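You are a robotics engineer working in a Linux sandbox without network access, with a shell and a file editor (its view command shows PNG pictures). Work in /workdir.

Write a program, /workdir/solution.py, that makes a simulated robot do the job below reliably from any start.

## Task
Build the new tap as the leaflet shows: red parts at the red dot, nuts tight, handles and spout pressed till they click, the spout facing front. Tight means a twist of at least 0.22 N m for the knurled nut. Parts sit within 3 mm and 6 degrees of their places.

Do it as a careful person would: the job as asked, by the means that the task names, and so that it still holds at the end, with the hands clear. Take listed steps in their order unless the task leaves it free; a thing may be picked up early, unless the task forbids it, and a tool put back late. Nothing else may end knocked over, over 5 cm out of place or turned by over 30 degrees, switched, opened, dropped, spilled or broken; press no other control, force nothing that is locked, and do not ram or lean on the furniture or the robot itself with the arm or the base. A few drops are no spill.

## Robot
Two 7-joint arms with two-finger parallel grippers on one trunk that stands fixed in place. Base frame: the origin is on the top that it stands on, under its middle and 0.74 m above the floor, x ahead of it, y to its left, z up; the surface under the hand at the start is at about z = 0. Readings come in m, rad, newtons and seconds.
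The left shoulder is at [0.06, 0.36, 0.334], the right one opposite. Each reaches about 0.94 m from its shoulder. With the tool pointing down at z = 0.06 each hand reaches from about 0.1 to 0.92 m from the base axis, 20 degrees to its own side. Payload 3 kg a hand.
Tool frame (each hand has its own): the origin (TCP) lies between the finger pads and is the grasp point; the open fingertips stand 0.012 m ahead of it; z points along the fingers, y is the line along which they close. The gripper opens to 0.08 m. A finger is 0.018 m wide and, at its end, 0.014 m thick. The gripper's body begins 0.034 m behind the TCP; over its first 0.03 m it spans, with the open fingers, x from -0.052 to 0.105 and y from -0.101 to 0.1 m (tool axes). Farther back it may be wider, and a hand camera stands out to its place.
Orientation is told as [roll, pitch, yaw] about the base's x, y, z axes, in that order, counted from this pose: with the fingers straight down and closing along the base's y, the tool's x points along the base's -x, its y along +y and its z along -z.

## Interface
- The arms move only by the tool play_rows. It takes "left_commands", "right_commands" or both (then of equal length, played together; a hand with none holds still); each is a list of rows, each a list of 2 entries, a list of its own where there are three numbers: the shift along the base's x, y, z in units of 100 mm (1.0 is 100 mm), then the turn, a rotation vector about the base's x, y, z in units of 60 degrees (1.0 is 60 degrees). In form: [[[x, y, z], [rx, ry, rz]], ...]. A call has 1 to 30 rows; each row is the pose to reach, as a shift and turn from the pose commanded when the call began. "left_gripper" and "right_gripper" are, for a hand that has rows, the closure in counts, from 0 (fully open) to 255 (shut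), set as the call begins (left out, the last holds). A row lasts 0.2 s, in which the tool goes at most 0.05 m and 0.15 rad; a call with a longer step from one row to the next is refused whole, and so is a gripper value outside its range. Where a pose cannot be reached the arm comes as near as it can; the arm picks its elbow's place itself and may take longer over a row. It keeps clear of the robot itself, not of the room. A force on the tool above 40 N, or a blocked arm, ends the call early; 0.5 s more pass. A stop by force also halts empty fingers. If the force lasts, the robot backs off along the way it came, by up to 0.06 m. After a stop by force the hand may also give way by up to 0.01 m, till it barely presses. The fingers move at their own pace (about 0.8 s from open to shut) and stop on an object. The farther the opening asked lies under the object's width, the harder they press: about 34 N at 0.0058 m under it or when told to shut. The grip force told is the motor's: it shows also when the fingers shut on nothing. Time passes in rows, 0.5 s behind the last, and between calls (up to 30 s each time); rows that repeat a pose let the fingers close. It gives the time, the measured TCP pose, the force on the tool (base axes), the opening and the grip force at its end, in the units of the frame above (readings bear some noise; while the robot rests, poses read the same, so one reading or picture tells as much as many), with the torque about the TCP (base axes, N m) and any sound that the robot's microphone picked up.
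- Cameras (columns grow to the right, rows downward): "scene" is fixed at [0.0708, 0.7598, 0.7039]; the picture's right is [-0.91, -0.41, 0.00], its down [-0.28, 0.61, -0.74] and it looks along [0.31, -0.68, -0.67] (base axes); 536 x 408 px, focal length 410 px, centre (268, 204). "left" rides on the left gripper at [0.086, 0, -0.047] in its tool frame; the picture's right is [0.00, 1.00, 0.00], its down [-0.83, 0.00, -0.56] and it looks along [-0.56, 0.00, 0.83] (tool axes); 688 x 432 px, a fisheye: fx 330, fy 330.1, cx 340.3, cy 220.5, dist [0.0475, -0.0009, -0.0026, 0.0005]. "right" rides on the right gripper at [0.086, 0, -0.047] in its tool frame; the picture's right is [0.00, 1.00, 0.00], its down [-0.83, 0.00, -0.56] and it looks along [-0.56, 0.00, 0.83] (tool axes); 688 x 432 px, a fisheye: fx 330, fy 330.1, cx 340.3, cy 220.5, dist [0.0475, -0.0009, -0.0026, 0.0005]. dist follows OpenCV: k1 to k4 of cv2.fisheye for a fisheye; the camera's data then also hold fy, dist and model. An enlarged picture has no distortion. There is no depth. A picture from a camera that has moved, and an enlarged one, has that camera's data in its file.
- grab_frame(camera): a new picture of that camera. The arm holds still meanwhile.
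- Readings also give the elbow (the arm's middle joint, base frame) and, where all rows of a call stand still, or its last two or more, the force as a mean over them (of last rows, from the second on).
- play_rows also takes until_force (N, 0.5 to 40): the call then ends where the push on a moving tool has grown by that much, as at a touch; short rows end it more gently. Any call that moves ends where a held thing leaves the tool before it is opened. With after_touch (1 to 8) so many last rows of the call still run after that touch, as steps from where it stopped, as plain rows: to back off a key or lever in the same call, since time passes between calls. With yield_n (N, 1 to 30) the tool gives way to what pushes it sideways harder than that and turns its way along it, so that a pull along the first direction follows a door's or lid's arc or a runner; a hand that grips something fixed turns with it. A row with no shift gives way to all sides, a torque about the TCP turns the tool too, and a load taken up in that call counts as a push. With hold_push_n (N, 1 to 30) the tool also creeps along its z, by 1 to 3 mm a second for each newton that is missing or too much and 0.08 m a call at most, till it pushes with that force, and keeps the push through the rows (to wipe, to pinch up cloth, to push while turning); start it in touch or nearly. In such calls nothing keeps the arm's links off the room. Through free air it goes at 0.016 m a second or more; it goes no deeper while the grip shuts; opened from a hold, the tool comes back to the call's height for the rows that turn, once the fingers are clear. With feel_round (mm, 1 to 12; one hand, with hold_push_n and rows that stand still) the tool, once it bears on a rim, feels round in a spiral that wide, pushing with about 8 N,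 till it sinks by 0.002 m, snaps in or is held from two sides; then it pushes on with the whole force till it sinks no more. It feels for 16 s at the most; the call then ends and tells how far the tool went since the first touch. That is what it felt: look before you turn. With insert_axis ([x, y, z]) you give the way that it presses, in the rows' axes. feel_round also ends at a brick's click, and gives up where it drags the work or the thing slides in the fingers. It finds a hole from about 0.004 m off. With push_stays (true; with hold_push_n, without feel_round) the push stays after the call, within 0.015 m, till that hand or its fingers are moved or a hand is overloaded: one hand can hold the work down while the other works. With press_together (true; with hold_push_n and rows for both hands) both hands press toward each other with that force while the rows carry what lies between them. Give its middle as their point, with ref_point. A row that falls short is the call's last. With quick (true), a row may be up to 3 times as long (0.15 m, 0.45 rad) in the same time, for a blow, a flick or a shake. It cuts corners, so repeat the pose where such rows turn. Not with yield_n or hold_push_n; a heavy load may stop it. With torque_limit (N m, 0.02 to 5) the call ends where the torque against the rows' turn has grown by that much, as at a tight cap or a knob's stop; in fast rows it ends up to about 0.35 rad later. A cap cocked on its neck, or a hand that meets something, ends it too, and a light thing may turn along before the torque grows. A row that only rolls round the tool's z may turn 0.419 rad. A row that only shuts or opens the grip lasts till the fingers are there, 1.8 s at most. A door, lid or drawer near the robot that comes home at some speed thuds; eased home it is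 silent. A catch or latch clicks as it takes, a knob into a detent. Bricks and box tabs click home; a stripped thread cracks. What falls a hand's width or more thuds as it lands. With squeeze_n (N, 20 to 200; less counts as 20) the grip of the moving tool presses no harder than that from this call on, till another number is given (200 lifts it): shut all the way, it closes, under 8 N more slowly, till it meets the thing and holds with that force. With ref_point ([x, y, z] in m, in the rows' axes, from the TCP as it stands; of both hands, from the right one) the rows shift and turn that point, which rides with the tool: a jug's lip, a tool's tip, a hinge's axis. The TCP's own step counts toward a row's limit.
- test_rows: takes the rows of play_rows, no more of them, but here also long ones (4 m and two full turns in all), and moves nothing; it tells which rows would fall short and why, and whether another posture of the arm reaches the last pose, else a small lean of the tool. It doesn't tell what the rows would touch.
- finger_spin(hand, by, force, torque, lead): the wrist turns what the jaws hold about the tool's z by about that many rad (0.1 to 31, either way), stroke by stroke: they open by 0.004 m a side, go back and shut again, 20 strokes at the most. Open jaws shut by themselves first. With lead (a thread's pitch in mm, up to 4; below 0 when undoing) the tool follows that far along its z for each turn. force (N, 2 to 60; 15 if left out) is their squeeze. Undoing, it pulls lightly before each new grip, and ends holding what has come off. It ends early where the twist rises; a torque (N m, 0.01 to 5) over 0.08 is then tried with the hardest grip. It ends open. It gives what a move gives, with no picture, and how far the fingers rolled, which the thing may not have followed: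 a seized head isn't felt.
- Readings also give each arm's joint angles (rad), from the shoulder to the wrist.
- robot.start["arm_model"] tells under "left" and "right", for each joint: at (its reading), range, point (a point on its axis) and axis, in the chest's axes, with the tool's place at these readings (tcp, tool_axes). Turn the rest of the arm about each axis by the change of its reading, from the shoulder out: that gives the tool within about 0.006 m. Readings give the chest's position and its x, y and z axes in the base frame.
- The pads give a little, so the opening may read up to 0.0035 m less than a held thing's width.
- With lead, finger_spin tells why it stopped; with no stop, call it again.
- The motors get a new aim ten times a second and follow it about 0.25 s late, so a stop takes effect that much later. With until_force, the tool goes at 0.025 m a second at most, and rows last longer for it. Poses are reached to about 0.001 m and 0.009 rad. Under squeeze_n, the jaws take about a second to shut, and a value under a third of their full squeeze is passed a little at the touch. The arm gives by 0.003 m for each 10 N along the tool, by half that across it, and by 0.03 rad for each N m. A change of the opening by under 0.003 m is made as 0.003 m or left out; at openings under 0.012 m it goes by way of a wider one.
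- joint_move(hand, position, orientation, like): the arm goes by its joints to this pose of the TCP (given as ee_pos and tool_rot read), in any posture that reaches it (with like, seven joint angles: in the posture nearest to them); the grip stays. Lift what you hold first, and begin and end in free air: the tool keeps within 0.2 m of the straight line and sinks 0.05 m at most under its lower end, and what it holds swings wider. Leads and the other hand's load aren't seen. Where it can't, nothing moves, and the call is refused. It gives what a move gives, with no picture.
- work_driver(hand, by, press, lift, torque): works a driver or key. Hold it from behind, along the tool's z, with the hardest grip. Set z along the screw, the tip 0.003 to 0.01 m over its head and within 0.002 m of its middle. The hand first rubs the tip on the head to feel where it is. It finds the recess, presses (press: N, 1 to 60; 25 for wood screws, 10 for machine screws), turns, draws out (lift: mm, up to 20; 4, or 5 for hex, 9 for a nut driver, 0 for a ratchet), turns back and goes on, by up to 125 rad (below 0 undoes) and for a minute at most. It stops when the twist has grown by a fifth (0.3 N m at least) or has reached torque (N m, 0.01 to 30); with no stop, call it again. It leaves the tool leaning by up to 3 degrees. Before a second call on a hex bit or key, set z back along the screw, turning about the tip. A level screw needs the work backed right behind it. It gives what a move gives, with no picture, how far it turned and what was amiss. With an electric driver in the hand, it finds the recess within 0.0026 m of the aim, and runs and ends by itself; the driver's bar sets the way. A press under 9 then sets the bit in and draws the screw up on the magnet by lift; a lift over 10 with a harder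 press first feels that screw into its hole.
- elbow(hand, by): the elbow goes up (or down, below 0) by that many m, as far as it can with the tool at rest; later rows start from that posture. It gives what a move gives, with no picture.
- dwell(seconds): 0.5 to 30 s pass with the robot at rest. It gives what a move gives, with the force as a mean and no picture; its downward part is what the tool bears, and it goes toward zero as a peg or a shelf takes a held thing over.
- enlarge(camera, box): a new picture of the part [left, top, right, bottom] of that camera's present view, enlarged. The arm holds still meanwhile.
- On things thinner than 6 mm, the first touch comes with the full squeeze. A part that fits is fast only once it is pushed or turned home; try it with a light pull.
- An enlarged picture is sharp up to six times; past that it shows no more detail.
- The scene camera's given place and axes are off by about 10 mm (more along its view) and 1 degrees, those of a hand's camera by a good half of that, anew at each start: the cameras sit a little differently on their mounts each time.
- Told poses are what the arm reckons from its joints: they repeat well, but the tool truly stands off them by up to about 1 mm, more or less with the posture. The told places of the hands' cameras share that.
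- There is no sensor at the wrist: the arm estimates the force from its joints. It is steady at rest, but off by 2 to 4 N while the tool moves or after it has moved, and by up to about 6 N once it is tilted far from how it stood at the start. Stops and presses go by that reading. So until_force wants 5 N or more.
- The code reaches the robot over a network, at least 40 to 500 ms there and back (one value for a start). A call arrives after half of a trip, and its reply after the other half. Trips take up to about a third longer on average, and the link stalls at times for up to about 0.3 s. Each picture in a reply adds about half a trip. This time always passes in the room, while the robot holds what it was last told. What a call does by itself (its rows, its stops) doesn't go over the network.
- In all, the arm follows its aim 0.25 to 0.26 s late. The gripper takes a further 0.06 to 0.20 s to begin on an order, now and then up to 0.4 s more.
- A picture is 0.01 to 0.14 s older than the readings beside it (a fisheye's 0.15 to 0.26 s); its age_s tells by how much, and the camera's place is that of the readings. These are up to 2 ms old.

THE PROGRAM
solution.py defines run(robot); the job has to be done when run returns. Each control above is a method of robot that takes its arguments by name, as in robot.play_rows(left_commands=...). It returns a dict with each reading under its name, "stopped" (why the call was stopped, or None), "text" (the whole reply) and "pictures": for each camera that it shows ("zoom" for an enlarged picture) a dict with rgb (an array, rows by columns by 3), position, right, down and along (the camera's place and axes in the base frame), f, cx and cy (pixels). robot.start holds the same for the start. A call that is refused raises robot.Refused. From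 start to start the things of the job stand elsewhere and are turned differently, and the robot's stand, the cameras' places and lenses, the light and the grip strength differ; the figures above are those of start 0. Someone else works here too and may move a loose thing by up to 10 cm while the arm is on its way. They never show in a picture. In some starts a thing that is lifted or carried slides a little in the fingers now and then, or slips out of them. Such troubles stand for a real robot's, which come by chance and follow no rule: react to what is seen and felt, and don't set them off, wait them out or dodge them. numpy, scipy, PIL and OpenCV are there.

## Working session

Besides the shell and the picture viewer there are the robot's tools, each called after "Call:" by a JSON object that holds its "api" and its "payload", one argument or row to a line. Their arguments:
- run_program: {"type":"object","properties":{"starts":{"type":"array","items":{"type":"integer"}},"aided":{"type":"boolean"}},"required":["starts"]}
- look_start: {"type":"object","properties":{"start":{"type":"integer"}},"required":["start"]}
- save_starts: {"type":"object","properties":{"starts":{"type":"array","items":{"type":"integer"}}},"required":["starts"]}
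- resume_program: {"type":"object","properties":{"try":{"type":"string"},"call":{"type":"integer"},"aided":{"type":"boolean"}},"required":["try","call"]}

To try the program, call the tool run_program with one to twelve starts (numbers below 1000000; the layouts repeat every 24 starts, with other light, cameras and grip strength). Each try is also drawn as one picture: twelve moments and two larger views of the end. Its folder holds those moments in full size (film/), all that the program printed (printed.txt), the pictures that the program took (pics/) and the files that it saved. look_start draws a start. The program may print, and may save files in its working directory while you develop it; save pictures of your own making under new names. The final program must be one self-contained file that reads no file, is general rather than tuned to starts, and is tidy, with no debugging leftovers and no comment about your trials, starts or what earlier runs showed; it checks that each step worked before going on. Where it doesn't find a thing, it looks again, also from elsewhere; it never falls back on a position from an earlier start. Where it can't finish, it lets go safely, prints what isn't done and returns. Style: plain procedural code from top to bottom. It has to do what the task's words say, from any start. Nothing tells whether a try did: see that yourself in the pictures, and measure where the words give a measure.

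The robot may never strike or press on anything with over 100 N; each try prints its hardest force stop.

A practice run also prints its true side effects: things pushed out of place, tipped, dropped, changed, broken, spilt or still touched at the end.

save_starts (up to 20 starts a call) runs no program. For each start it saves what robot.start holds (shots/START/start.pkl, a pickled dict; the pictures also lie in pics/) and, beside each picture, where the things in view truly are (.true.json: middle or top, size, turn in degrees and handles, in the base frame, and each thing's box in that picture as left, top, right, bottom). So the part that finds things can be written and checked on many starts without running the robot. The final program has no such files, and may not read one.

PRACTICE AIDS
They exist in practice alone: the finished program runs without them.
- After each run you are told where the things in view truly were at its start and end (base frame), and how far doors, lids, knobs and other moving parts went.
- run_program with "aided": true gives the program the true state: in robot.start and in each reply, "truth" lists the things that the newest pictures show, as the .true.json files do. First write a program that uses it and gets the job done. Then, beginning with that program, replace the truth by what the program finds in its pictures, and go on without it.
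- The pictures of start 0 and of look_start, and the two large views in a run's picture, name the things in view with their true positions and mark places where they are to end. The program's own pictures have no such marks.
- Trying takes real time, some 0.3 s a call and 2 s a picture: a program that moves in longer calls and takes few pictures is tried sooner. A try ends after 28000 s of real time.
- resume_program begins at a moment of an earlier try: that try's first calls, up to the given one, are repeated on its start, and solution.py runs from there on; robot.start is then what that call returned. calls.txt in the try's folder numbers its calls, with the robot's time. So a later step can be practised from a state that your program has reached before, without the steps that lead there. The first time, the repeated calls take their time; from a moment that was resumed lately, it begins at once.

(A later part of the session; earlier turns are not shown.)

```bash
cd /workdir && wc -l src/*.py work/z_dev.py && cat src/a_head.py src/b_kin.py src/c_room.py
```

```text
   17 src/a_head.py
  120 src/b_kin.py
  107 src/c_room.py
  116 src/d_move.py
  126 src/e_view.py
  146 src/f_shapes.py
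  299 src/g_see.py
  169 src/h_plan.py
  144 src/i_survey.py
  319 src/j_job.py
   82 work/z_dev.py
 1645 total
"""Builds the tap of the leaflet: valves, nuts, shrouds, handles, lift rod, spout.

All lengths are in metres and all angles in radians. The dict `w` holds what is known of the
world: the last readings, the camera mounts, the tap body, the loose things and the progress.
"""
import heapq

import cv2
import numpy as np
from scipy.optimize import least_squares
from scipy.spatial.transform import Rotation

HANDS = ("left", "right")
OTHER = {"left": "right", "right": "left"}
UP = np.array([0.0, 0.0, 1.0])
TOOL_DOWN = np.diag([-1.0, 1.0, -1.0])
PARKED = np.array([0.0, -0.41, 0.0, 1.32, 0.0, 2.23, 0.0])


# ---------------------------------------------------------------------------------------------
# Geometry and kinematics
# ---------------------------------------------------------------------------------------------

def unit(v):
    return v / (np.linalg.norm(v, axis=-1, keepdims=True) + 1e-12)


def about(axis, angle):
    """Rotation matrices about the x (0), y (1) or z (2) axis, for one angle or an array."""
    angle = np.asarray(angle, float)
    i, j = (axis + 1) % 3, (axis + 2) % 3
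    m = np.zeros(angle.shape + (3, 3))
    m[..., axis, axis] = 1.0
    m[..., i, i] = m[..., j, j] = np.cos(angle)
    m[..., j, i] = np.sin(angle)
    m[..., i, j] = -np.sin(angle)
    return m


def tool_rotation(yaw, lean=0.0):
    """Fingers down, leant about the line along which they close, then turned about the vertical."""
    return about(2, yaw) @ about(1, lean) @ TOOL_DOWN


def turn_onto(a, b):
    """The smallest rotation that takes the direction a to the direction b."""
    axis = np.cross(a, b)
    return Rotation.from_rotvec(unit(axis) * np.arctan2(np.linalg.norm(axis), a @ b)).as_matrix()


def wrap(angle):
    return (angle + np.pi) % (2 * np.pi) - np.pi


def at_height(point, z):
    return np.array([point[0], point[1], z])


def read_arm_models(start):
    arms = {}
    for hand in HANDS:
        model = start["arm_model"][hand]
        mirror = np.sign(model["axis"][0][2])
        arms[hand] = {"shoulder": np.array(model["point"][0]) + start["chest position"],
                      "signs": np.array([mirror, 1, mirror, 1, mirror, 1, mirror]),
                      "range": np.array(model["range"])}
    return arms


def arm_frames(arm, q):
    """Link axes, elbow, wrist and tool pose for one posture or an array of postures."""
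    q = np.asarray(q) * arm["signs"]
    shoulder = about(2, q[..., 0]) @ about(1, q[..., 1])
    upper = shoulder @ about(2, q[..., 2])
    fore = upper @ about(1, q[..., 3])
    flange = fore @ about(2, q[..., 4]) @ about(1, q[..., 5])
    elbow = arm["shoulder"] + upper @ [0.0825, 0.0, 0.316]
    wrist = elbow + fore @ [-0.0825, 0.0, 0.384]
    return {"shoulder": shoulder, "upper": upper, "fore": fore, "flange": flange, "elbow": elbow,
            "wrist": wrist, "p": wrist + flange @ [-0.088, 0.0, 0.207], "R": flange @ about(2, q[..., 6])}


def arm_postures(arm, p, R):
    """Postures that reach the tool pose, the last joint stepped through its range."""
    last = np.arange(*arm["range"][6], 0.025) * arm["signs"][6]
    flange = R @ about(2, -last)
    back = arm["shoulder"] - (p - flange @ [-0.088, 0.0, 0.207])
    upper, fore = np.hypot(0.0825, 0.316), np.hypot(0.0825, 0.384)
    with np.errstate(invalid="ignore"):
        bend = np.arccos(((back ** 2).sum(1) - upper ** 2 - fore ** 2) / (2 * upper * fore))
        bend += np.arctan2(0.0825, 0.316) + np.arctan2(0.0825, 0.384)
        in_fore = -(about(1, -bend) @ [0.0825, 0.0, 0.316]) - [-0.0825, 0.0, 0.384]
        in_flange = np.einsum("nji,nj->ni", flange, back)
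        spread = np.arccos(in_fore[:, 2] / np.hypot(in_flange[:, 0], in_flange[:, 2]))
    found = []
    for side in (1, -1):
        q6 = (side * spread - np.arctan2(in_flange[:, 0], in_flange[:, 2]) + 1.5) % (2 * np.pi) - 1.5
        turned = np.einsum("nij,nj->ni", about(1, q6), in_flange)
        q5 = wrap(np.arctan2(0.0, in_fore[:, 0]) - np.arctan2(turned[:, 1], turned[:, 0]))
        m = flange @ about(1, -q6) @ about(2, -q5) @ about(1, -bend)
        for flip in (1, -1):
            found.append(np.stack([np.arctan2(flip * m[:, 1, 2], flip * m[:, 0, 2]),
                                   flip * np.arccos(np.clip(m[:, 2, 2], -1, 1)),
                                   np.arctan2(flip * m[:, 2, 1], -flip * m[:, 2, 0]),
                                   bend, q5, q6, last], 1))
    q = np.concatenate(found) * arm["signs"]
    return q[joint_room(arm, q) > 0.02]


def joint_room(arm, q):
    return np.minimum(q - arm["range"][:, 0], arm["range"][:, 1] - q).min(-1)


def awkwardness(arm, q):
    """Low for an upright elbow and joints that are far from their ends."""
    room = np.minimum(q - arm["range"][:, 0], arm["range"][:, 1] - q)
    cramped = (np.clip(1 - room / [0.4, 0.4, 0.4, 0.2, 0.4, 0.3, 0.4], 0, 1) ** 2).sum(-1)
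    stretched = np.clip(1.1 - q[..., 3], 0, 1)
    return 0.3 * q[..., 2] ** 2 + 0.3 * q[..., 4] ** 2 + 2 * cramped + 2 * stretched


def follow(arm, q, p, R, steps=4):
    """Postures along the straight way to a nearby tool pose, or None where it is out of reach."""
    begin = arm_frames(arm, q)
    turn = Rotation.from_matrix(R @ begin["R"].T).as_rotvec()
    way = []
    for share in np.arange(1, steps + 1) / steps:
        options = arm_postures(arm, begin["p"] + share * (p - begin["p"]),
                               Rotation.from_rotvec(share * turn).as_matrix() @ begin["R"])
        if len(options) == 0:
            return None
        change = np.linalg.norm(options - q, axis=1)
        if change.min() > 0.9:
            return None
        q = options[change.argmin()]
        way.append(q)
    return np.array(way)


# ---------------------------------------------------------------------------------------------
# Clearance: the robot is a set of balls (x, y, z, radius), the room a set of solids
# ---------------------------------------------------------------------------------------------

def solid(centre, half, radius=0.0, axes=np.eye(3)):
    """A box whose outline is widened by a radius: with no length and width, a cylinder."""
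    return np.concatenate([centre, half, [radius], np.ravel(axes)])


def post(point, radius, low, high):
    return solid(at_height(point, (low + high) / 2), [0, 0, (high - low) / 2], radius)


def clearance(balls, solids):
    """Least gap between the balls (..., n, 4) and the solids."""
    least = np.full(balls.shape[:-2], 1.0)
    for s in solids:
        out = np.abs((balls[..., :3] - s[:3]) @ s[7:].reshape(3, 3)) - s[3:6]
        side = np.hypot(np.maximum(out[..., 0], 0), np.maximum(out[..., 1], 0))
        side += np.minimum(np.maximum(out[..., 0], out[..., 1]), 0) - s[6]
        gap = np.hypot(np.maximum(side, 0), np.maximum(out[..., 2], 0))
        gap += np.minimum(np.maximum(side, out[..., 2]), 0)
        least = np.minimum(least, (gap - balls[..., 3]).min(-1))
    return least


def ball_gap(a, b):
    apart = np.linalg.norm(a[..., :, None, :3] - b[..., None, :, :3], axis=-1)
    return (apart - a[..., :, None, 3] - b[..., None, :, 3]).min((-1, -2))


def ball_grid(xs, ys, zs, radius):
    return [(x, y, z, radius) for x in xs for y in ys for z in zs]


def hand_balls(opening):
    """Fingers, gripper body and camera in the tool frame."""
    sides = np.array([-1.0, 1.0])
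    pad = opening / 2
    return np.array(
        ball_grid(0.0065 * sides, np.outer(sides, [pad + 0.003, pad + 0.011]).ravel(), [0.0095, 0.0], 0.0035)
        + ball_grid(0.003 * sides, sides * (pad + 0.011), [-0.011], 0.008)
        + ball_grid([0.0], sides * (pad + 0.015), [-0.026], 0.013)
        + ball_grid(0.009 * sides, np.linspace(-0.09, 0.09, 11), [-0.047], 0.013)
        + ball_grid([0.0], np.linspace(-0.075, 0.075, 5), [-0.082], 0.032)
        + ball_grid([-0.04], 0.005 * sides, [-0.056, -0.072], 0.015)
        + ball_grid([0.055, 0.078, 0.097], [0.0], [-0.06, -0.076], 0.018))


def placed(balls, p, R):
    """Balls of a frame that stands at p, R; both may be arrays of poses."""
    centres = np.asarray(p)[..., None, :] + balls[:, :3] @ np.swapaxes(R, -1, -2)
    return np.concatenate([centres, np.broadcast_to(balls[:, 3:], centres.shape[:-1] + (1,))], -1)


def arm_balls(arm, q):
    """Balls of the upper arm, of the elbow with the forearm, and of the wrist."""
    f = arm_frames(arm, q)
    upper = placed(np.array(ball_grid([0], [0], [0.1, 0.17, 0.24], 0.06)), arm["shoulder"], f["upper"])
    fore = placed(np.array(ball_grid([0], [-0.06, 0.06], [0], 0.06)
                           + ball_grid([-0.0825], [0], [0.08, 0.15, 0.22, 0.29], 0.06)), f["elbow"], f["fore"])
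    joint = placed(np.array(ball_grid([0], [-0.055, 0.055], [0], 0.055)), f["wrist"], f["flange"])
    flange = placed(np.array(ball_grid([0], [0], [-0.135, -0.175, -0.215, -0.255], 0.046)
                             + ball_grid([0], [-0.06, 0.06], [-0.13], 0.03)), f["p"], f["R"])
    return upper, fore, np.concatenate([joint, flange], -2)


def pedestal(arm):
    x, y, z = arm["shoulder"]
    return [solid([x - 0.041, y, 0.02], [0.093, 0.075, 0.02], 0.02), post([x, y], 0.07, 0.0, 0.15),
            post([x, y], 0.06, 0.15, z), post([x, y], 0.1, z - 0.06, z + 0.06)]


def mast():
    return [post([0.0, 0.0], 0.05, 0.0, 0.085), solid([-0.03, 0.0, 0.098], [0.1, 0.025, 0.014]),
            solid([-0.05, 0.0, 0.5], [0.0, 0.0, 0.42], 0.028, about(1, -0.1))]


def posture_gap(w, hand, q, solids, tool):
    """Least gap in these postures to the room, and to the robot less the berth that it keeps."""
    arm, other = w["arms"][hand], w["arms"][OTHER[hand]]
    f = arm_frames(arm, q)
    upper, fore, wrist = arm_balls(arm, q)
    links = np.concatenate([upper, fore, wrist], -2)
    front = np.concatenate([wrist, placed(tool, f["p"], f["R"])], -2)
    idle = np.concatenate(arm_balls(other, PARKED))
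    return np.min([clearance(links, solids + pedestal(other) + mast()) - 0.012, clearance(front, solids),
                   clearance(front, pedestal(other) + pedestal(arm)[:3]) - 0.031,
                   clearance(front, pedestal(arm)[3:] + mast()) - 0.012,
                   ball_gap(front, upper) - 0.005, ball_gap(links, idle) - 0.02], 0)


def best_posture(w, hand, p, R, solids, tool, gap, spin=0.0):
    """The most comfortable posture for a tool pose, and its cost. The tool can then spin either way."""
    arm = w["arms"][hand]
    options = arm_postures(arm, p, R)
    options = options[np.abs(options[:, 6, None] - arm["range"][6]).min(1) > spin]
    cost = awkwardness(arm, options) + 0.03 * ((options - joints(w, hand)) ** 2).sum(1)
    order = np.argsort(cost)
    for batch in (order[:1], order[1:60:3]):
        if len(batch):
            clear = batch[posture_gap(w, hand, options[batch], solids, tool) > gap]
            if len(clear):
                return options[clear[0]], cost[clear[0]]
    return None, np.inf
```

```bash
cd /workdir && cat src/d_move.py src/f_shapes.py
```

```text
# ---------------------------------------------------------------------------------------------
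# Motion
# ---------------------------------------------------------------------------------------------

def tool_pose(w, hand):
    reading = w["reading"]
    turn = Rotation.from_euler("xyz", reading[hand + "_tool_rot"]).as_matrix()
    return np.array(reading[hand + "_ee_pos"]), turn @ TOOL_DOWN


def joints(w, hand):
    return np.array(w["reading"][hand + "_joint angles"])


def opening(w, hand):
    return w["reading"][hand + "_grip_width"]


def take_reading(w, hand, reply, p, R):
    """Keeps a move's readings and the pose now commanded. True if the move went to its end."""
    w["reading"] = reply
    w["clicked"] = w["clicked"] or any(line.startswith("heard") and ("snap" in line or "click" in line)
                                       for line in reply["text"].splitlines())
    complete = not reply["stopped"] and "out of reach" not in reply["text"]
    w["aim"][hand] = (p, R) if complete else tool_pose(w, hand)
    return complete


def play(robot, w, hand, poses, **options):
    """Plays tool poses as rows. True if the last one was reached."""
    p0, R0 = w["aim"][hand]
    rows = [[((p - p0) * 10).tolist(), (Rotation.from_matrix(R @ R0.T).as_rotvec() * 3 / np.pi).tolist()]
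            for p, R in poses]
    reply = robot.play_rows(**{hand + "_commands": rows}, **options)
    complete = take_reading(w, hand, reply, *poses[-1])
    if "on the row's line" in reply["text"]:
        way = poses[-1][0] - p0
        along = unit(way) * (unit(way) @ (tool_pose(w, hand)[0] - p0))
        turned = not np.allclose(poses[-1][1], R0, atol=0.01)
        w["aim"][hand] = (p0 + along, tool_pose(w, hand)[1] if turned else R0)
    return complete


def glide(robot, w, hand, p, R=None, step=0.03, **options):
    """Moves the tool in a straight line. True if it got there."""
    p0, R0 = w["aim"][hand]
    turn = np.zeros(3) if R is None else Rotation.from_matrix(R @ R0.T).as_rotvec()
    count = int(max(1, np.ceil(np.linalg.norm(p - p0) / step), np.ceil(np.linalg.norm(turn) / 0.14)))
    poses = [(p0 + share * (p - p0), Rotation.from_rotvec(share * turn).as_matrix() @ R0)
             for share in np.arange(1, count + 1) / count]
    return all(play(robot, w, hand, poses[i:i + 30], **options) for i in range(0, count, 30))


def shift(robot, w, hand, by, **options):
    return glide(robot, w, hand, w["aim"][hand][0] + by, **options)


def set_fingers(robot, w, hand, width):
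    counts = int(round(255 * (1 - np.clip(width / 0.08, 0, 1))))
    play(robot, w, hand, [w["aim"][hand]], **{hand + "_gripper": counts})


def waypoints(w, hand, ends):
    """Postures to pass through: above and round both ends, high in front, and others at random."""
    arm, points = w["arms"][hand], []
    for q in ends:
        f = arm_frames(arm, q)
        ways = [follow(arm, q, f["p"] + lift * UP, f["R"]) for lift in (0.04, 0.08, 0.16)]
        points += [way[-1] for way in ways if way is not None] + list(q + w["dice"].normal(0, 0.25, (12, 7)))
    for q1, roll in zip((*ends[:, 0], ends[:, 0].mean(), 0.5), (*ends[:, 6], *[ends[:, 6].mean()] * 2)):
        points += [[q1, q2, 0.0, bend, 0.0, np.pi - bend - q2, roll] for q2, bend in ((-0.3, 2.2), (-0.5, 1.9), (0.0, 1.9))]
    points = np.concatenate([points, ends.mean(0) + w["dice"].normal(0, 0.5, (25, 7))])
    return points[joint_room(arm, points) > 0.05]


def find_way(w, hand, goal, solids, tool, berth):
    """The shortest clear way in joint space through the waypoints, or None."""
    ends = np.array([joints(w, hand), goal])
    end_gaps = posture_gap(w, hand, ends, solids, tool)

    def roomy(q):
        near_end = (end_gaps - 0.003 + 0.015 * np.abs(q[:, None] - ends).max(2)).min(1)
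        return posture_gap(w, hand, q, solids, tool) > np.minimum(near_end, berth)

    points = waypoints(w, hand, ends)
    points = np.concatenate([ends, points[roomy(points)]])
    apart = np.linalg.norm(points[:, None] - points, axis=2)
    queue, ways = [(0.0, 0.0, 0, 0)], {}
    while queue and 1 not in ways:
        _, length, i, before = heapq.heappop(queue)
        if i not in ways and roomy(np.linspace(points[before], points[i], int(apart[before, i] / 0.07) + 2)).all():
            ways[i] = ways.get(before, []) + [points[i]]
            for j, further in enumerate(length + apart[i] + 0.1):
                heapq.heappush(queue, (further + 2 * apart[j, 1], further, j, i))
    return ways.get(1)


def travel(robot, w, hand, way):
    """Takes the arm along a way by its joints, in short legs. True if it got to its end."""
    arm = w["arms"][hand]
    for a, b in zip(way, way[1:]):
        legs = int(np.abs((b - a) * [1, 1, 1, 1, 0.7, 0.7, 0.3]).max() / 1.2) + 1
        for q in np.linspace(a, b, legs + 1)[1:]:
            f = arm_frames(arm, q)
            angles = Rotation.from_matrix(f["R"] @ TOOL_DOWN).as_euler("xyz")
            try:
                reply = robot.joint_move(hand=hand, position=f["p"].tolist(), orientation=angles.tolist(),
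                                         like=q.tolist())
            except robot.Refused as refusal:
                log(w, "REFUSED", hand, np.round(joints(w, hand), 2), np.round(q, 2), refusal)
                return False
            if not take_reading(w, hand, reply, f["p"], f["R"]):
                return False
    return True


# ---------------------------------------------------------------------------------------------
# The things of the job: their measures, and the room as solids
# ---------------------------------------------------------------------------------------------

# Parts, in mm from the foot; of the spout, its riser. profile: (height, radius) of the outline.
# marks: circles that show as edges. paint: circles of a known colour. rests: tilts, in degrees, at
# which it can rest on the table. grips, waist: heights at which the pads take it when it stands
# upright, and otherwise. seat: height of its foot on the tap. entry: height it has to pass over.
SHAPES = {
    "valve": {"profile": [(0, 8.8), (21, 8.8), (21, 12.5), (24, 12.5), (24, 6.5), (34, 6.5), (34, 7),
                          (41.5, 7), (41.5, 4), (60, 4)],
              "marks": [(6, 8.8), (34, 7), (41.5, 4)],
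              "paint": [(3, 8.8, "own"), (37, 7, "own"), (41.5, 5.7, "own"), (11, 8.8, "brass"),
                        (24, 10, "brass"), (29, 6.5, "brass"), (52, 4, "brass")],
              "rests": [0, 79, 101], "grips": [39], "waist": 39, "width": 13.5, "seat": 64, "entry": 86},
    "nut": {"profile": [(0, 18), (14, 18), (15, 17)],
            "marks": [(15, 7.7), (0, 13.5)],
            "paint": [(15, 10, "brass"), (15, 15, "brass"), (7, 18, "brass"), (0, 16, "brass")],
            "rests": [0, 90, 180], "grips": [16, 21], "waist": 7.5, "width": 35, "seat": 82.5, "entry": 124},
    "shroud": {"profile": [(0, 23.4), (2, 23.4), (31, 21.2), (35, 19), (36, 17)],
               "marks": [(36, 7.8), (0, 21.5)],
               "paint": [(36, 11, "plain"), (36, 15, "plain")],
               "rests": [0, 90, 180], "grips": [30], "waist": 20, "width": 43.7, "seat": 64, "entry": 124},
    "handle": {"profile": [(0, 19.5), (23, 21.5), (26.3, 19.5), (30.2, 16), (30.2, 9), (31, 9)],
               "marks": [(31, 9)],
               "paint": [(30.2, 13, "own"), (28, 18, "own"), (17, 21, "own"), (31, 4, "plain")],
               "rests": [0, 90, 180], "grips": [22], "waist": 17, "width": 42, "seat": 109, "entry": 124},
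    "rod": {"profile": [(0, 2), (64.5, 2), (64.5, 7), (77.5, 7), (80, 4.5)],
            "marks": [], "paint": [],
            "rests": [86], "grips": [74], "waist": 72, "width": 13, "seat": 64, "entry": 88},
    "spout": {"profile": [(0, 8.8), (22, 8.8), (22, 14), (28, 14), (34, 9), (104, 9)],
              "marks": [(7.5, 8.8), (15, 8.8)], "paint": [(3, 8.8, "brass"), (11, 8.8, "brass"), (19, 8.8, "brass")],
              "rests": [91.5], "grips": [123], "waist": 98, "width": 17.7, "seat": 66, "entry": 88},
}
ROUND_PARTS = [("valve", "red"), ("valve", "blue"), ("nut", None), ("nut", None),
               ("shroud", None), ("shroud", None), ("handle", "red"), ("handle", "blue")]
# Places on the tap body, as (behind the dots, toward the red dot) from between the dots.
SOCKETS = {"red": (0.042, 0.0508), "blue": (0.042, -0.0508), "rod": (0.062, 0.0), "spout": (0.036, 0.0)}
BLOCK_HALF = np.array([0.085, 0.035, 0.014])
ROD_HOLE, SPOUT_HOLE, HOLE_FLOOR = -0.05, 0.035, 0.006
ARCH_RADIUS, ARCH_BEGIN, TUBE_RADIUS = 0.0415, 0.104, 0.0085
LEAFLET_WIDTH, LEAFLET_SLOPE, LEAFLET_FACE = 0.42, 1.05, 0.306


def measure(thing, name):
    return SHAPES[thing["kind"]][name] / 1000


def profile(thing):
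    return np.array(SHAPES[thing["kind"]]["profile"]) / 1000


def middle(thing):
    if thing["kind"] == "spout":
        return thing["foot"] + thing["axes"] @ [0.04, 0, 0.08]
    height = BLOCK_HALF[2] if thing["kind"] == "block" else profile(thing)[-1, 0] / 2
    return thing["foot"] + thing["axes"][:, 2] * height


def sole(thing):
    """Height of a part's lowest point."""
    heights, radii = profile(thing).T
    return thing["foot"][2] + (heights * thing["axes"][2, 2] - radii * np.hypot(*thing["axes"][:2, 2])).min()


def is_lying(thing):
    return abs(thing["axes"][2, 2]) < 0.7


def resting(thing, spot, tilt, headings):
    """The part at a tilt with its middle over a spot and its sole on it, turned every way given."""
    rolls = (np.pi / 2, -np.pi / 2) if thing["kind"] == "spout" else (0.0,)
    poses = [dict(thing, foot=np.zeros(3), axes=about(2, heading) @ about(1, tilt) @ about(2, roll))
             for heading in headings for roll in rolls]
    return [dict(pose, foot=spot - at_height(middle(pose), sole(pose))) for pose in poses]


def tap_axes(dots):
    across = unit(dots[0] - dots[1])
    return np.array([np.cross(across, UP), across, UP]).T


def on_tap(dots, behind, across, z):
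    return at_height(dots.mean(0), 0.0) + tap_axes(dots) @ [behind, across, z]


def spout_line(count=14):
    """The middle line of the spout in its own frame: up from the spigot's end, bending toward x."""
    bend = np.linspace(0, np.pi, count)
    arch = np.stack([ARCH_RADIUS * (1 - np.cos(bend)), 0 * bend, ARCH_BEGIN + ARCH_RADIUS * np.sin(bend)], 1)
    riser = np.linspace([0, 0, 0.005], [0, 0, ARCH_BEGIN], count)[:-1]
    return np.concatenate([riser, arch, np.linspace(arch[-1], arch[-1] - [0, 0, 0.015], 4)[1:]])


def thing_solids(thing):
    foot, axes = thing["foot"], thing["axes"]
    if thing["kind"] == "spout":
        knees = [[0, 0, 0], [0, 0, 0.12], [0.025, 0, 0.146], [0.058, 0, 0.146], [0.083, 0, 0.12], [0.083, 0, 0.085]]
        return [solid(foot + axes @ (a + b) / 2, [0, 0, np.linalg.norm(b - a) / 2 + 0.002], 0.01,
                      axes @ turn_onto(UP, unit(b - a))) for a, b in zip(np.array(knees), np.array(knees[1:]))]
    heights, radii = profile(thing).T
    pieces = [(0.0415, radii.max()), (heights[-1], radii[-1])] if thing["kind"] == "valve" else [(heights[-1], radii.max())]
    return [solid(foot + axes[:, 2] * top / 2, [0, 0, top / 2], radius, axes) for top, radius in pieces]


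def stand_solids(dots):
    axes = tap_axes(dots)
    return ([solid(on_tap(dots, 0.042, 0, 0.025), [0.055, 0.115, 0.025], 0, axes),
             solid(on_tap(dots, 0.042, 0, 0.003), [0.012, 0.138, 0.003], 0, axes),
             solid(on_tap(dots, 0.042, 0, 0.057), [0.0, 0.052, 0.007], 0.027, axes)]
            + [post(on_tap(dots, *SOCKETS[name], 0), radius, 0.06, 0.088)
               for name, radius in (("red", 0.0132), ("blue", 0.0132), ("spout", 0.016), ("rod", 0.0062))])


def furniture(w):
    """The stand with the tap body, the parts block and the leaflet, as far as they are known."""
    solids = stand_solids(w["dots"])
    if w["block"] is not None:
        solids.append(solid(w["block"]["foot"] + BLOCK_HALF[2] * UP, BLOCK_HALF, 0, w["block"]["axes"]))
    if w["leaflet"] is not None:
        foot, axes = w["leaflet"]["foot"], w["leaflet"]["axes"]
        face = axes @ about(1, -LEAFLET_SLOPE)
        solids.append(solid(foot + face @ [LEAFLET_FACE / 2, 0, -0.025],
                            [LEAFLET_FACE / 2, LEAFLET_WIDTH / 2 + 0.008, 0.03], 0, face))
        solids.append(solid(foot + axes @ [0.155, 0, 0.1], [0.04, LEAFLET_WIDTH / 2 + 0.008, 0.1], 0, axes))
    return solids


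def room(w, without=()):
    """Everything to keep clear of. Until the table is surveyed, that is all space low over it."""
    table = solid([0.3, 0, -0.5], [2, 2, 0.5])
    if not w["surveyed"]:
        return [solid([0.3, 0, 0], [2, 2, 0.17]), solid([0.8, 0, 0], [0.32, 2, 0.27]),
                solid([1.0, 0, 0], [0.35, 2, 1.5])]
    axes = tap_axes(w["dots"])
    walls = [solid(on_tap(w["dots"], 0.99, 0, 0), [0.5, 2, 2], 0, axes),
             solid(on_tap(w["dots"], 0, -1.19, 0), [2, 0.5, 2], 0, axes)]
    things = [t for t in w["things"] if t["state"] in ("loose", "fitted") and not any(t is s for s in without)]
    return [table] + walls + furniture(w) + [s for t in things for s in thing_solids(t)]


def on_table(w, points, margin=0.0):
    local = (points - w["dots"].mean(0)) @ tap_axes(w["dots"])
    return (np.abs(local[..., 1]) < 0.675 - margin) & (local[..., 0] < 0.48 - margin) & (points[..., 0] > margin - 0.1)
```

```bash
cd /workdir && cat src/h_plan.py; cat work/t_plan.py work/mk.sh work/ed.py work/z_dev.py
```

```text
# ---------------------------------------------------------------------------------------------
# Planning: which hand takes a part, how, and where it can put it
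# ---------------------------------------------------------------------------------------------

YAWS = np.arange(24) * np.pi / 12
LEANS = (0.0, 0.2, -0.2, 0.4, -0.4, -0.53, 0.6, 0.8, 0.93, 1.05)
HOVER = 0.075
STROKE = 0.85


def lean_cost(R):
    lean = np.arccos(np.clip(-R[..., 2, 2], -1, 1))
    return lean + lean ** 2


def plan_descent(w, hand, poses, solids, tool, rise, spin=0.0):
    """Of these (p, R, cost), the tool pose best reached straight down from `rise` above it."""
    places, turns, costs = (np.array(column) for column in zip(*poses))
    balls = np.stack([placed(tool, places + share * rise * UP, turns) for share in (0, 0.3, 0.6)])
    gaps = clearance(balls, solids[1:]).min(0)
    usable = (gaps > 0.0005) & (clearance(balls[0], solids[:1]) > 0.002)
    for failed_hand, p, R in w["failed"]:
        alike = (np.linalg.norm(places - p, axis=1) < 0.015) & (np.abs(turns - R).max((1, 2)) < 0.3)
        costs = costs + 3 * alike * (failed_hand == hand)
    costs = costs + lean_cost(turns) + 3 * ramp(gaps, np.clip(gaps.max(), 0.005, 0.016), 0.0) ** 2
    best = None
    for i in sorted(np.flatnonzero(usable), key=lambda i: costs[i]):
        if best and costs[i] >= best["cost"] - 0.1:
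            break
        q, cost = best_posture(w, hand, places[i], turns[i], solids, tool, 0.0, spin)
        if q is None or (best and costs[i] + cost >= best["cost"]):
            continue
        way = follow(w["arms"][hand], q, places[i] + rise * UP, turns[i])
        if way is not None and posture_gap(w, hand, way, solids, tool).min() > 0:
            cost += costs[i] + 0.5 * awkwardness(w["arms"][hand], way[-1])
            if not best or cost < best["cost"]:
                best = {"hand": hand, "p": places[i], "R": turns[i], "hover": way[-1], "rise": rise, "cost": cost}
    return best


def grasp_choices(thing):
    """Lists of tool poses (p, R, cost) that take a part; those of one list hold it alike."""
    foot, axes = thing["foot"], thing["axes"]
    if axes[2, 2] > 0.7:
        offset = 0.004 if thing["kind"] == "spout" else 0.0
        points = [foot + axes @ [offset, 0, grip / 1000] for grip in SHAPES[thing["kind"]]["grips"]]
    else:
        waist = foot + axes[:, 2] * measure(thing, "waist")
        points = [at_height(waist, max(waist[2], sole(thing) + 0.0175))]
    if is_lying(thing):
        heading = np.arctan2(axes[1, 2], axes[0, 2])
        return [[(points[0], tool_rotation(heading + turn, lean), 0.0)] for lean in LEANS for turn in (0, np.pi)]
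    if thing["kind"] == "spout":
        heading = np.arctan2(axes[1, 0], axes[0, 0])
        return [[(points[0], tool_rotation(heading + turn, lean), cost)]
                for turn, cost in ((0, 0.0), (np.pi, 2.0)) for lean in LEANS[:5]]
    return [[(p, tool_rotation(yaw, lean), 0.5 * rank) for yaw in YAWS] for lean in LEANS for rank, p in enumerate(points)]


def plan_grasp(w, hand, thing, poses):
    solids = room(w, [] if thing["kind"] == "spout" else [thing])
    return plan_descent(w, hand, poses, solids, hand_balls(measure(thing, "width") + 0.016), HOVER)


def hold_of(thing, p, R):
    """Foot and axes of a part in the tool frame, once the pads have centred and squared it."""
    foot, axes = R.T @ (thing["foot"] - p), R.T @ thing["axes"]
    if thing["kind"] != "spout":
        axes = about(1, np.arctan2(axes[0, 2], axes[2, 2]))
    return foot * [1, 0, 1], axes


def tool_for(hold, foot, axes):
    R = axes @ hold[1].T
    return foot - R @ hold[0], R


def seat_of(w, kind, socket):
    """Foot and axes of a part in a socket of the tap or in the block; a spout's x axis is its front."""
    if socket == "block":
        hole = SPOUT_HOLE if kind == "spout" else ROD_HOLE
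        return w["block"]["foot"] + w["block"]["axes"] @ [hole, 0, HOLE_FLOOR], w["block"]["axes"]
    return on_tap(w["dots"], *SOCKETS[socket], SHAPES[kind]["seat"] / 1000), tap_axes(w["dots"]) @ about(2, np.pi)


def plan_fitting(w, hand, thing, hold, socket):
    foot, axes = seat_of(w, thing["kind"], socket)
    turns = [0.0] if thing["kind"] == "spout" else YAWS
    poses = [tool_for(hold, foot, about(2, turn) @ axes) + (0.0,) for turn in turns]
    rise = 0.095 if thing["kind"] in ("rod", "spout") else measure(thing, "entry") + 0.02 - foot[2]
    return plan_descent(w, hand, poses, room(w, [thing]), hand_balls(measure(thing, "width") + 0.01), rise)


def plan_direct(w, thing, socket):
    """The best grasp by a hand that can go on to fit the part."""
    best = None
    for poses in grasp_choices(thing):
        _, R, least = poses[0]
        least += lean_cost(R) + lean_cost(thing["axes"].T @ R) + 0.1
        for hand in HANDS:
            grasp = (not best or least < best["cost"]) and least < 7 and plan_grasp(w, hand, thing, poses)
            fitting = grasp and plan_fitting(w, hand, thing, hold_of(thing, grasp["p"], grasp["R"]), socket)
            if fitting:
                grasp["cost"] += fitting["cost"] + 0.4 * (hand != w["working"])
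                if not best or grasp["cost"] < best["cost"]:
                    best = grasp
    return best


def free_spots(w, thing):
    """Roomy places on the table in front of the robot, the roomiest first."""
    spots = np.array(ball_grid(np.arange(0.16, 0.5, 0.03), np.arange(-0.54, 0.55, 0.03), [0.02], 0.0))
    solids = room(w, [thing])[1:] + mast() + [s for hand in HANDS for s in pedestal(w["arms"][hand])]
    gaps = clearance(spots[:, None], solids) * on_table(w, spots[:, :3], 0.12)
    near_base = np.min([np.hypot(*(spots[:, :2] - w["arms"][hand]["shoulder"][:2]).T) for hand in HANDS], 0)
    worth = np.minimum(gaps, 0.09) - 0.3 * ramp(near_base, 0.33, 0.1) - 0.04 * np.abs(spots[:, 1])
    chosen = []
    for spot in spots[np.argsort(-worth)][:, :3]:
        if len(chosen) < 6 and all(np.linalg.norm(spot - other) > 0.08 for other in chosen):
            chosen.append(spot)
    return [at_height(spot, 0.0) for spot in chosen]


def plan_setting_down(w, hand, thing, hold, socket=None):
    """Where to put a held part down, upright if it can be; with a socket, so that it can be fitted next."""
    solids, tool = room(w, [thing]), hand_balls(measure(thing, "width") + 0.01)
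    for tilt in np.radians(SHAPES[thing["kind"]]["rests"][:2]):
        for spot in free_spots(w, thing):
            poses = [tool_for(hold, pose["foot"], pose["axes"]) + (6 * abs(slack),)
                     for slack in (0.0, 0.15, -0.15) for side in ((1, -1) if tilt else (1,))
                     for pose in resting(thing, spot, side * tilt + slack, YAWS[::2])]
            poses = [pose for pose in poses if pose[1][2, 2] < -0.2]
            plan = poses and plan_descent(w, hand, poses, solids, tool, HOVER)
            if plan:
                axes = plan["R"] @ hold[1]
                rests = resting(thing, spot, tilt, [np.arctan2(axes[1, 2], axes[0, 2]) if tilt else 0.0])
                before, rest = dict(thing), min(rests, key=lambda pose: np.abs(pose["axes"] - axes).sum())
                thing.update(foot=rest["foot"], axes=rest["axes"])
                onward = socket is None or plan_direct(w, thing, socket)
                thing.update(before)
                if onward:
                    return dict(plan, foot=rest["foot"], axes=rest["axes"])
    return None


def plan_pick(w, thing, socket):
    """A direct grasp if there is a good one, else a grasp that brings the part to a better spot."""
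    direct = plan_direct(w, thing, socket)
    if (direct and direct["cost"] < 3.5 + 4 * is_lying(thing)) or thing.get("in_block"):
        return direct
    grasps = [plan_grasp(w, hand, thing, poses) for hand in HANDS for poses in grasp_choices(thing)]
    for grasp in sorted(filter(None, grasps), key=lambda g: g["cost"]):
        if direct and grasp["cost"] + 2 > direct["cost"]:
            break
        if plan_setting_down(w, grasp["hand"], thing, hold_of(thing, grasp["p"], grasp["R"]), socket):
            return dict(grasp, move_first=True)
    return direct


def plan_tightening(w, socket):
    """A hand and posture that can turn a nut to and fro with the fingers clear of the hub."""
    foot, axes = seat_of(w, "nut", socket)
    front = np.arctan2(axes[1, 0], axes[0, 0])
    poses = [(foot + 0.0195 * UP, tool_rotation(front + side * np.pi / 2), 0.0) for side in (1, -1)]
    there = [t for t in w["things"] if t["state"] == "fitted" and t["socket"] == socket]
    plans = [plan_descent(w, hand, poses, room(w, there), hand_balls(0.043), 0.05, STROKE + 0.1) for hand in HANDS]
    return min(filter(None, plans), key=lambda plan: plan["cost"] + 0.7 * (plan["hand"] != w["working"]), default=None)
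exec(open('/workdir/work/dev.py').read())
D={int(k):np.array(v) for k,v in json.load(open('work/dots.json')).items()}
for s,v in {17:[274.3,-177.7,279.6,-279.1],2:[235.7,46.6,227.5,-54.6],6:[240.8,-136.6,242.3,-238.8],10:[237.5,-16.6,249,-118.1],16:[272.8,104.9,273,2.6],20:[233.7,34.7,234.6,-67.4],1:[279.7,-82.8,287.3,-184.7],19:[235,156.8,235.2,54.6],3:[245.3,35.1,249.9,-66.6],8:[280,60,280,-41.6]}.items():
    D[s]=np.array([[v[0],v[1],50],[v[2],v[3],50]])/1000
D.update({int(k):np.array(v) for k,v in json.load(open('work/dots_exact.json')).items()})
def world(s):
    T=LAY[s]; w={'arms':A,'dots':D[s],'surveyed':True,'failed':[],'refuted':[],'dice':np.random.default_rng(0),'working':'left','things':[],'block':None,'reading':{h+'_joint angles':PARKED for h in HANDS}}
    for t in T:
        if t['name'] in NM: w['things'].append(dict(kind=NM[t['name']][0],colour=NM[t['name']][1],foot=at_height(t['centre'],0),axes=np.eye(3),state='loose'))
        if t['name']=='leaflet': a=about(2,np.radians(t['yaw']+90)); w['leaflet']={'foot':at_height(t['centre'],0)-0.0965*a[:,0],'axes':a}
        if t['name']=='lift rod': a=about(2,np.radians(t['yaw'])); w['block']={'foot':at_height(t['centre'],0)+0.0485*a[:,0],'axes':a}
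    b=w['block']
    w['things']+=[dict(spout_in(b),state='loose',in_block=True),dict(kind='rod',colour=None,foot=b['foot']+b['axes']@[ROD_HOLE,0,HOLE_FLOOR],axes=b['axes']@about(1,0.04),state='loose',in_block=True)]
    return w
if __name__=='__main__':
  for s in map(int,sys.argv[1:]):
    w=world(s); out=[]; t0=time.time()
    for kind,sock in [(k,c) for k in('valve','nut','shroud','handle') for c in('red','blue')]+[('rod','rod'),('spout','spout')]:
        c=[t for t in w['things'] if t['kind']==kind and t['state']=='loose' and t['colour'] in(None,sock)]
        if not c: continue
        t=c[0]; p=plan_pick(w,t,sock)
        out.append(kind[:2]+(':NONE' if p is None else ':%s%.1f%s'%(p['hand'][0],p['cost'],'*%.1f'%np.arccos(-p['R'][2,2]) if p.get('move_first') else '')))
        if p: w['working']=p['hand']
        f,a=seat_of(w,kind,sock); t.update(foot=f,axes=a,state='fitted',socket=sock)
        if kind=='nut':
            p=plan_tightening(w,sock); out.append('t:NONE' if p is None else 't%s%.1f'%(p['hand'][0],p['cost']))
    print(s,' '.join(out),round(time.time()-t0,1),flush=True)
cd /workdir && cat src/[a-y]_*.py work/z_dev.py > solution.py && python3 -m pyflakes solution.py 2>/dev/null | head; python3 -c "import ast;ast.parse(open('/workdir/solution.py').read())"; wc -l solution.py
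def sub(f,a,b,n=1):
    f=f if '/' in f else [g for g in __import__('glob').glob('/workdir/src/'+f+'_*.py')][0]
    s=open(f).read(); assert a in s,(f,a); open(f,'w').write(s.replace(a,b) if n==0 else s.replace(a,b,n))
def redef(f,name,text):
    import re,glob
    f=glob.glob('/workdir/src/'+f+'_*.py')[0]; s=open(f).read()
    m=re.search(r'^def '+name+r'\(.*?(?=^\S|\Z)',s[:],re.S|re.M); assert m,name
    a=m.start(); m2=re.search(r'^\S',s[a+1:].split('\n',1)[1],re.M)
    b=len(s) if not m2 else a+1+len(s[a+1:].split('\n',1)[0])+1+m2.start()
    text=text.strip('\n')
    open(f,'w').write(s[:a]+(text+('\n\n\n' if b<len(s) else '\n') if text else '')+s[b:])


import pickle as _pk, time as _time
np.set_printoptions(precision=3, suppress=True, linewidth=250)
_NAMES = {"valve": "valve", "nut": "nut", "shroud": "shroud", "handle": "handle", "rod": "rod", "spout": "spout", "block": "block"}
_DEV = {"views": [], "n": 0, "w": None, "states": {}}

def _truth(w, thing):
    c = [t for t in w["reading"].get("truth", []) if thing["kind"] in t["name"] and (thing.get("colour") or "") in t["name"]]
    return min(c, key=lambda t: np.linalg.norm(t["centre"] - middle(thing))) if c else None

def errors(w, thing=None):
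    if thing is None:
        return " ".join("%s:%s" % (t["kind"][:2], "MISSING" if t["state"] == "missing" else "%.2f" % t.get("score", 0)) for t in w["things"])
    t = _truth(w, thing)
    if t is None:
        return "notruth"
    c = middle(thing)
    tilt = np.degrees(np.arccos(np.clip(thing["axes"][2, 2], -1, 1)))
    s = "err%s" % np.round((np.array(t["centre"]) - c) * 1000, 1)
    if t["tilt"] or tilt > 0.5:
        s += " tilt%s/%.1f" % (t["tilt"], tilt)
    if thing["kind"] in ("spout", "block"):
        s += " yaw%s/%.1f" % (t["yaw"] - 90 * (thing["kind"] == "spout"), np.degrees(np.arctan2(thing["axes"][1, 0], thing["axes"][0, 0])))
    return s

def log(w, *a, view=None, thing=None, inhand=None, force=None, text=False, nut=None, quiet=False, quit=False):
    if quit:
        raise _Quit
    if quiet:
        return
    r = w["reading"]
    a = list(a)
    if inhand is not None and inhand["state"] == "held":
        a.append("hand:" + errors(w, held_pose(w, inhand)))
    if force:
        a.append("F%s" % r[force + "_ft_force"])
    if nut:
        t = _truth(w, dict(kind="nut", foot=seat_of(w, "nut", nut)[0], axes=np.eye(3)))
        a.append(t and (t["yaw"], t["foot_top_z"]))
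    if text:
        a += [l[:160] for l in r["text"].split("\n") if not l.startswith(("left_", "right_", "time_s", "chest", "left joints", "right joints", "truth"))]
    if view is not None:
        v = {k: x for k, x in view.items() if k in ("hand", "tool", "opening", "lens", "told")}
        v["rgb"] = np.round(view["rgb"] * w["white"][view["hand"]]).astype(np.uint8)
        v["jpg"] = cv2.imencode(".png", v.pop("rgb"))[1]
        if "free" in view:
            v["freepng"] = cv2.imencode(".png", view["free"].astype(np.uint8))[1]
        v.update(tag=a[0], thing=thing and dict(thing), truth=r.get("truth"), t=r["time_s"])
        _DEV["views"].append(v)
        a.append("#%d" % (len(_DEV["views"]) - 1))
    _DEV["log"].write(" ".join(map(str, ["%.0f" % r["time_s"]] + a)) + "\n")
    _DEV["log"].flush()

_photograph = photograph
def photograph(robot, w, hand, point, reach):
    view = _photograph(robot, w, hand, point, reach)
    _DEV["w"] = w
    if reach > 0.15:
        log(w, "wide", view=view)
    return view

_take_reading = take_reading
def take_reading(w, hand, reply, p, R):
    ok = _take_reading(w, hand, reply, p, R)
    if "limit" in (reply["stopped"] or "") or "left the tool" in reply["text"] or "out of reach" in reply["text"] or "blocked" in reply["text"] or ("heard" in reply["text"] and "snap" not in reply["text"]):
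        log(w, "!!", hand, np.array(reply[hand + "_ee_pos"]), text=True)
    return ok

_run = run
def run(robot):
    _DEV["log"] = open("log.txt", "w")
    try:
        _run(robot)
    except _Quit:
        print("quit")
    finally:
        w = _DEV["w"]
        _pk.dump({"views": _DEV["views"], "white": w["white"], "mounts": w["mounts"], "w": {k: w[k] for k in ("dots", "block", "leaflet", "things", "arms")}}, open("data.pkl", "wb"))

class _Quit(Exception):
    pass
```

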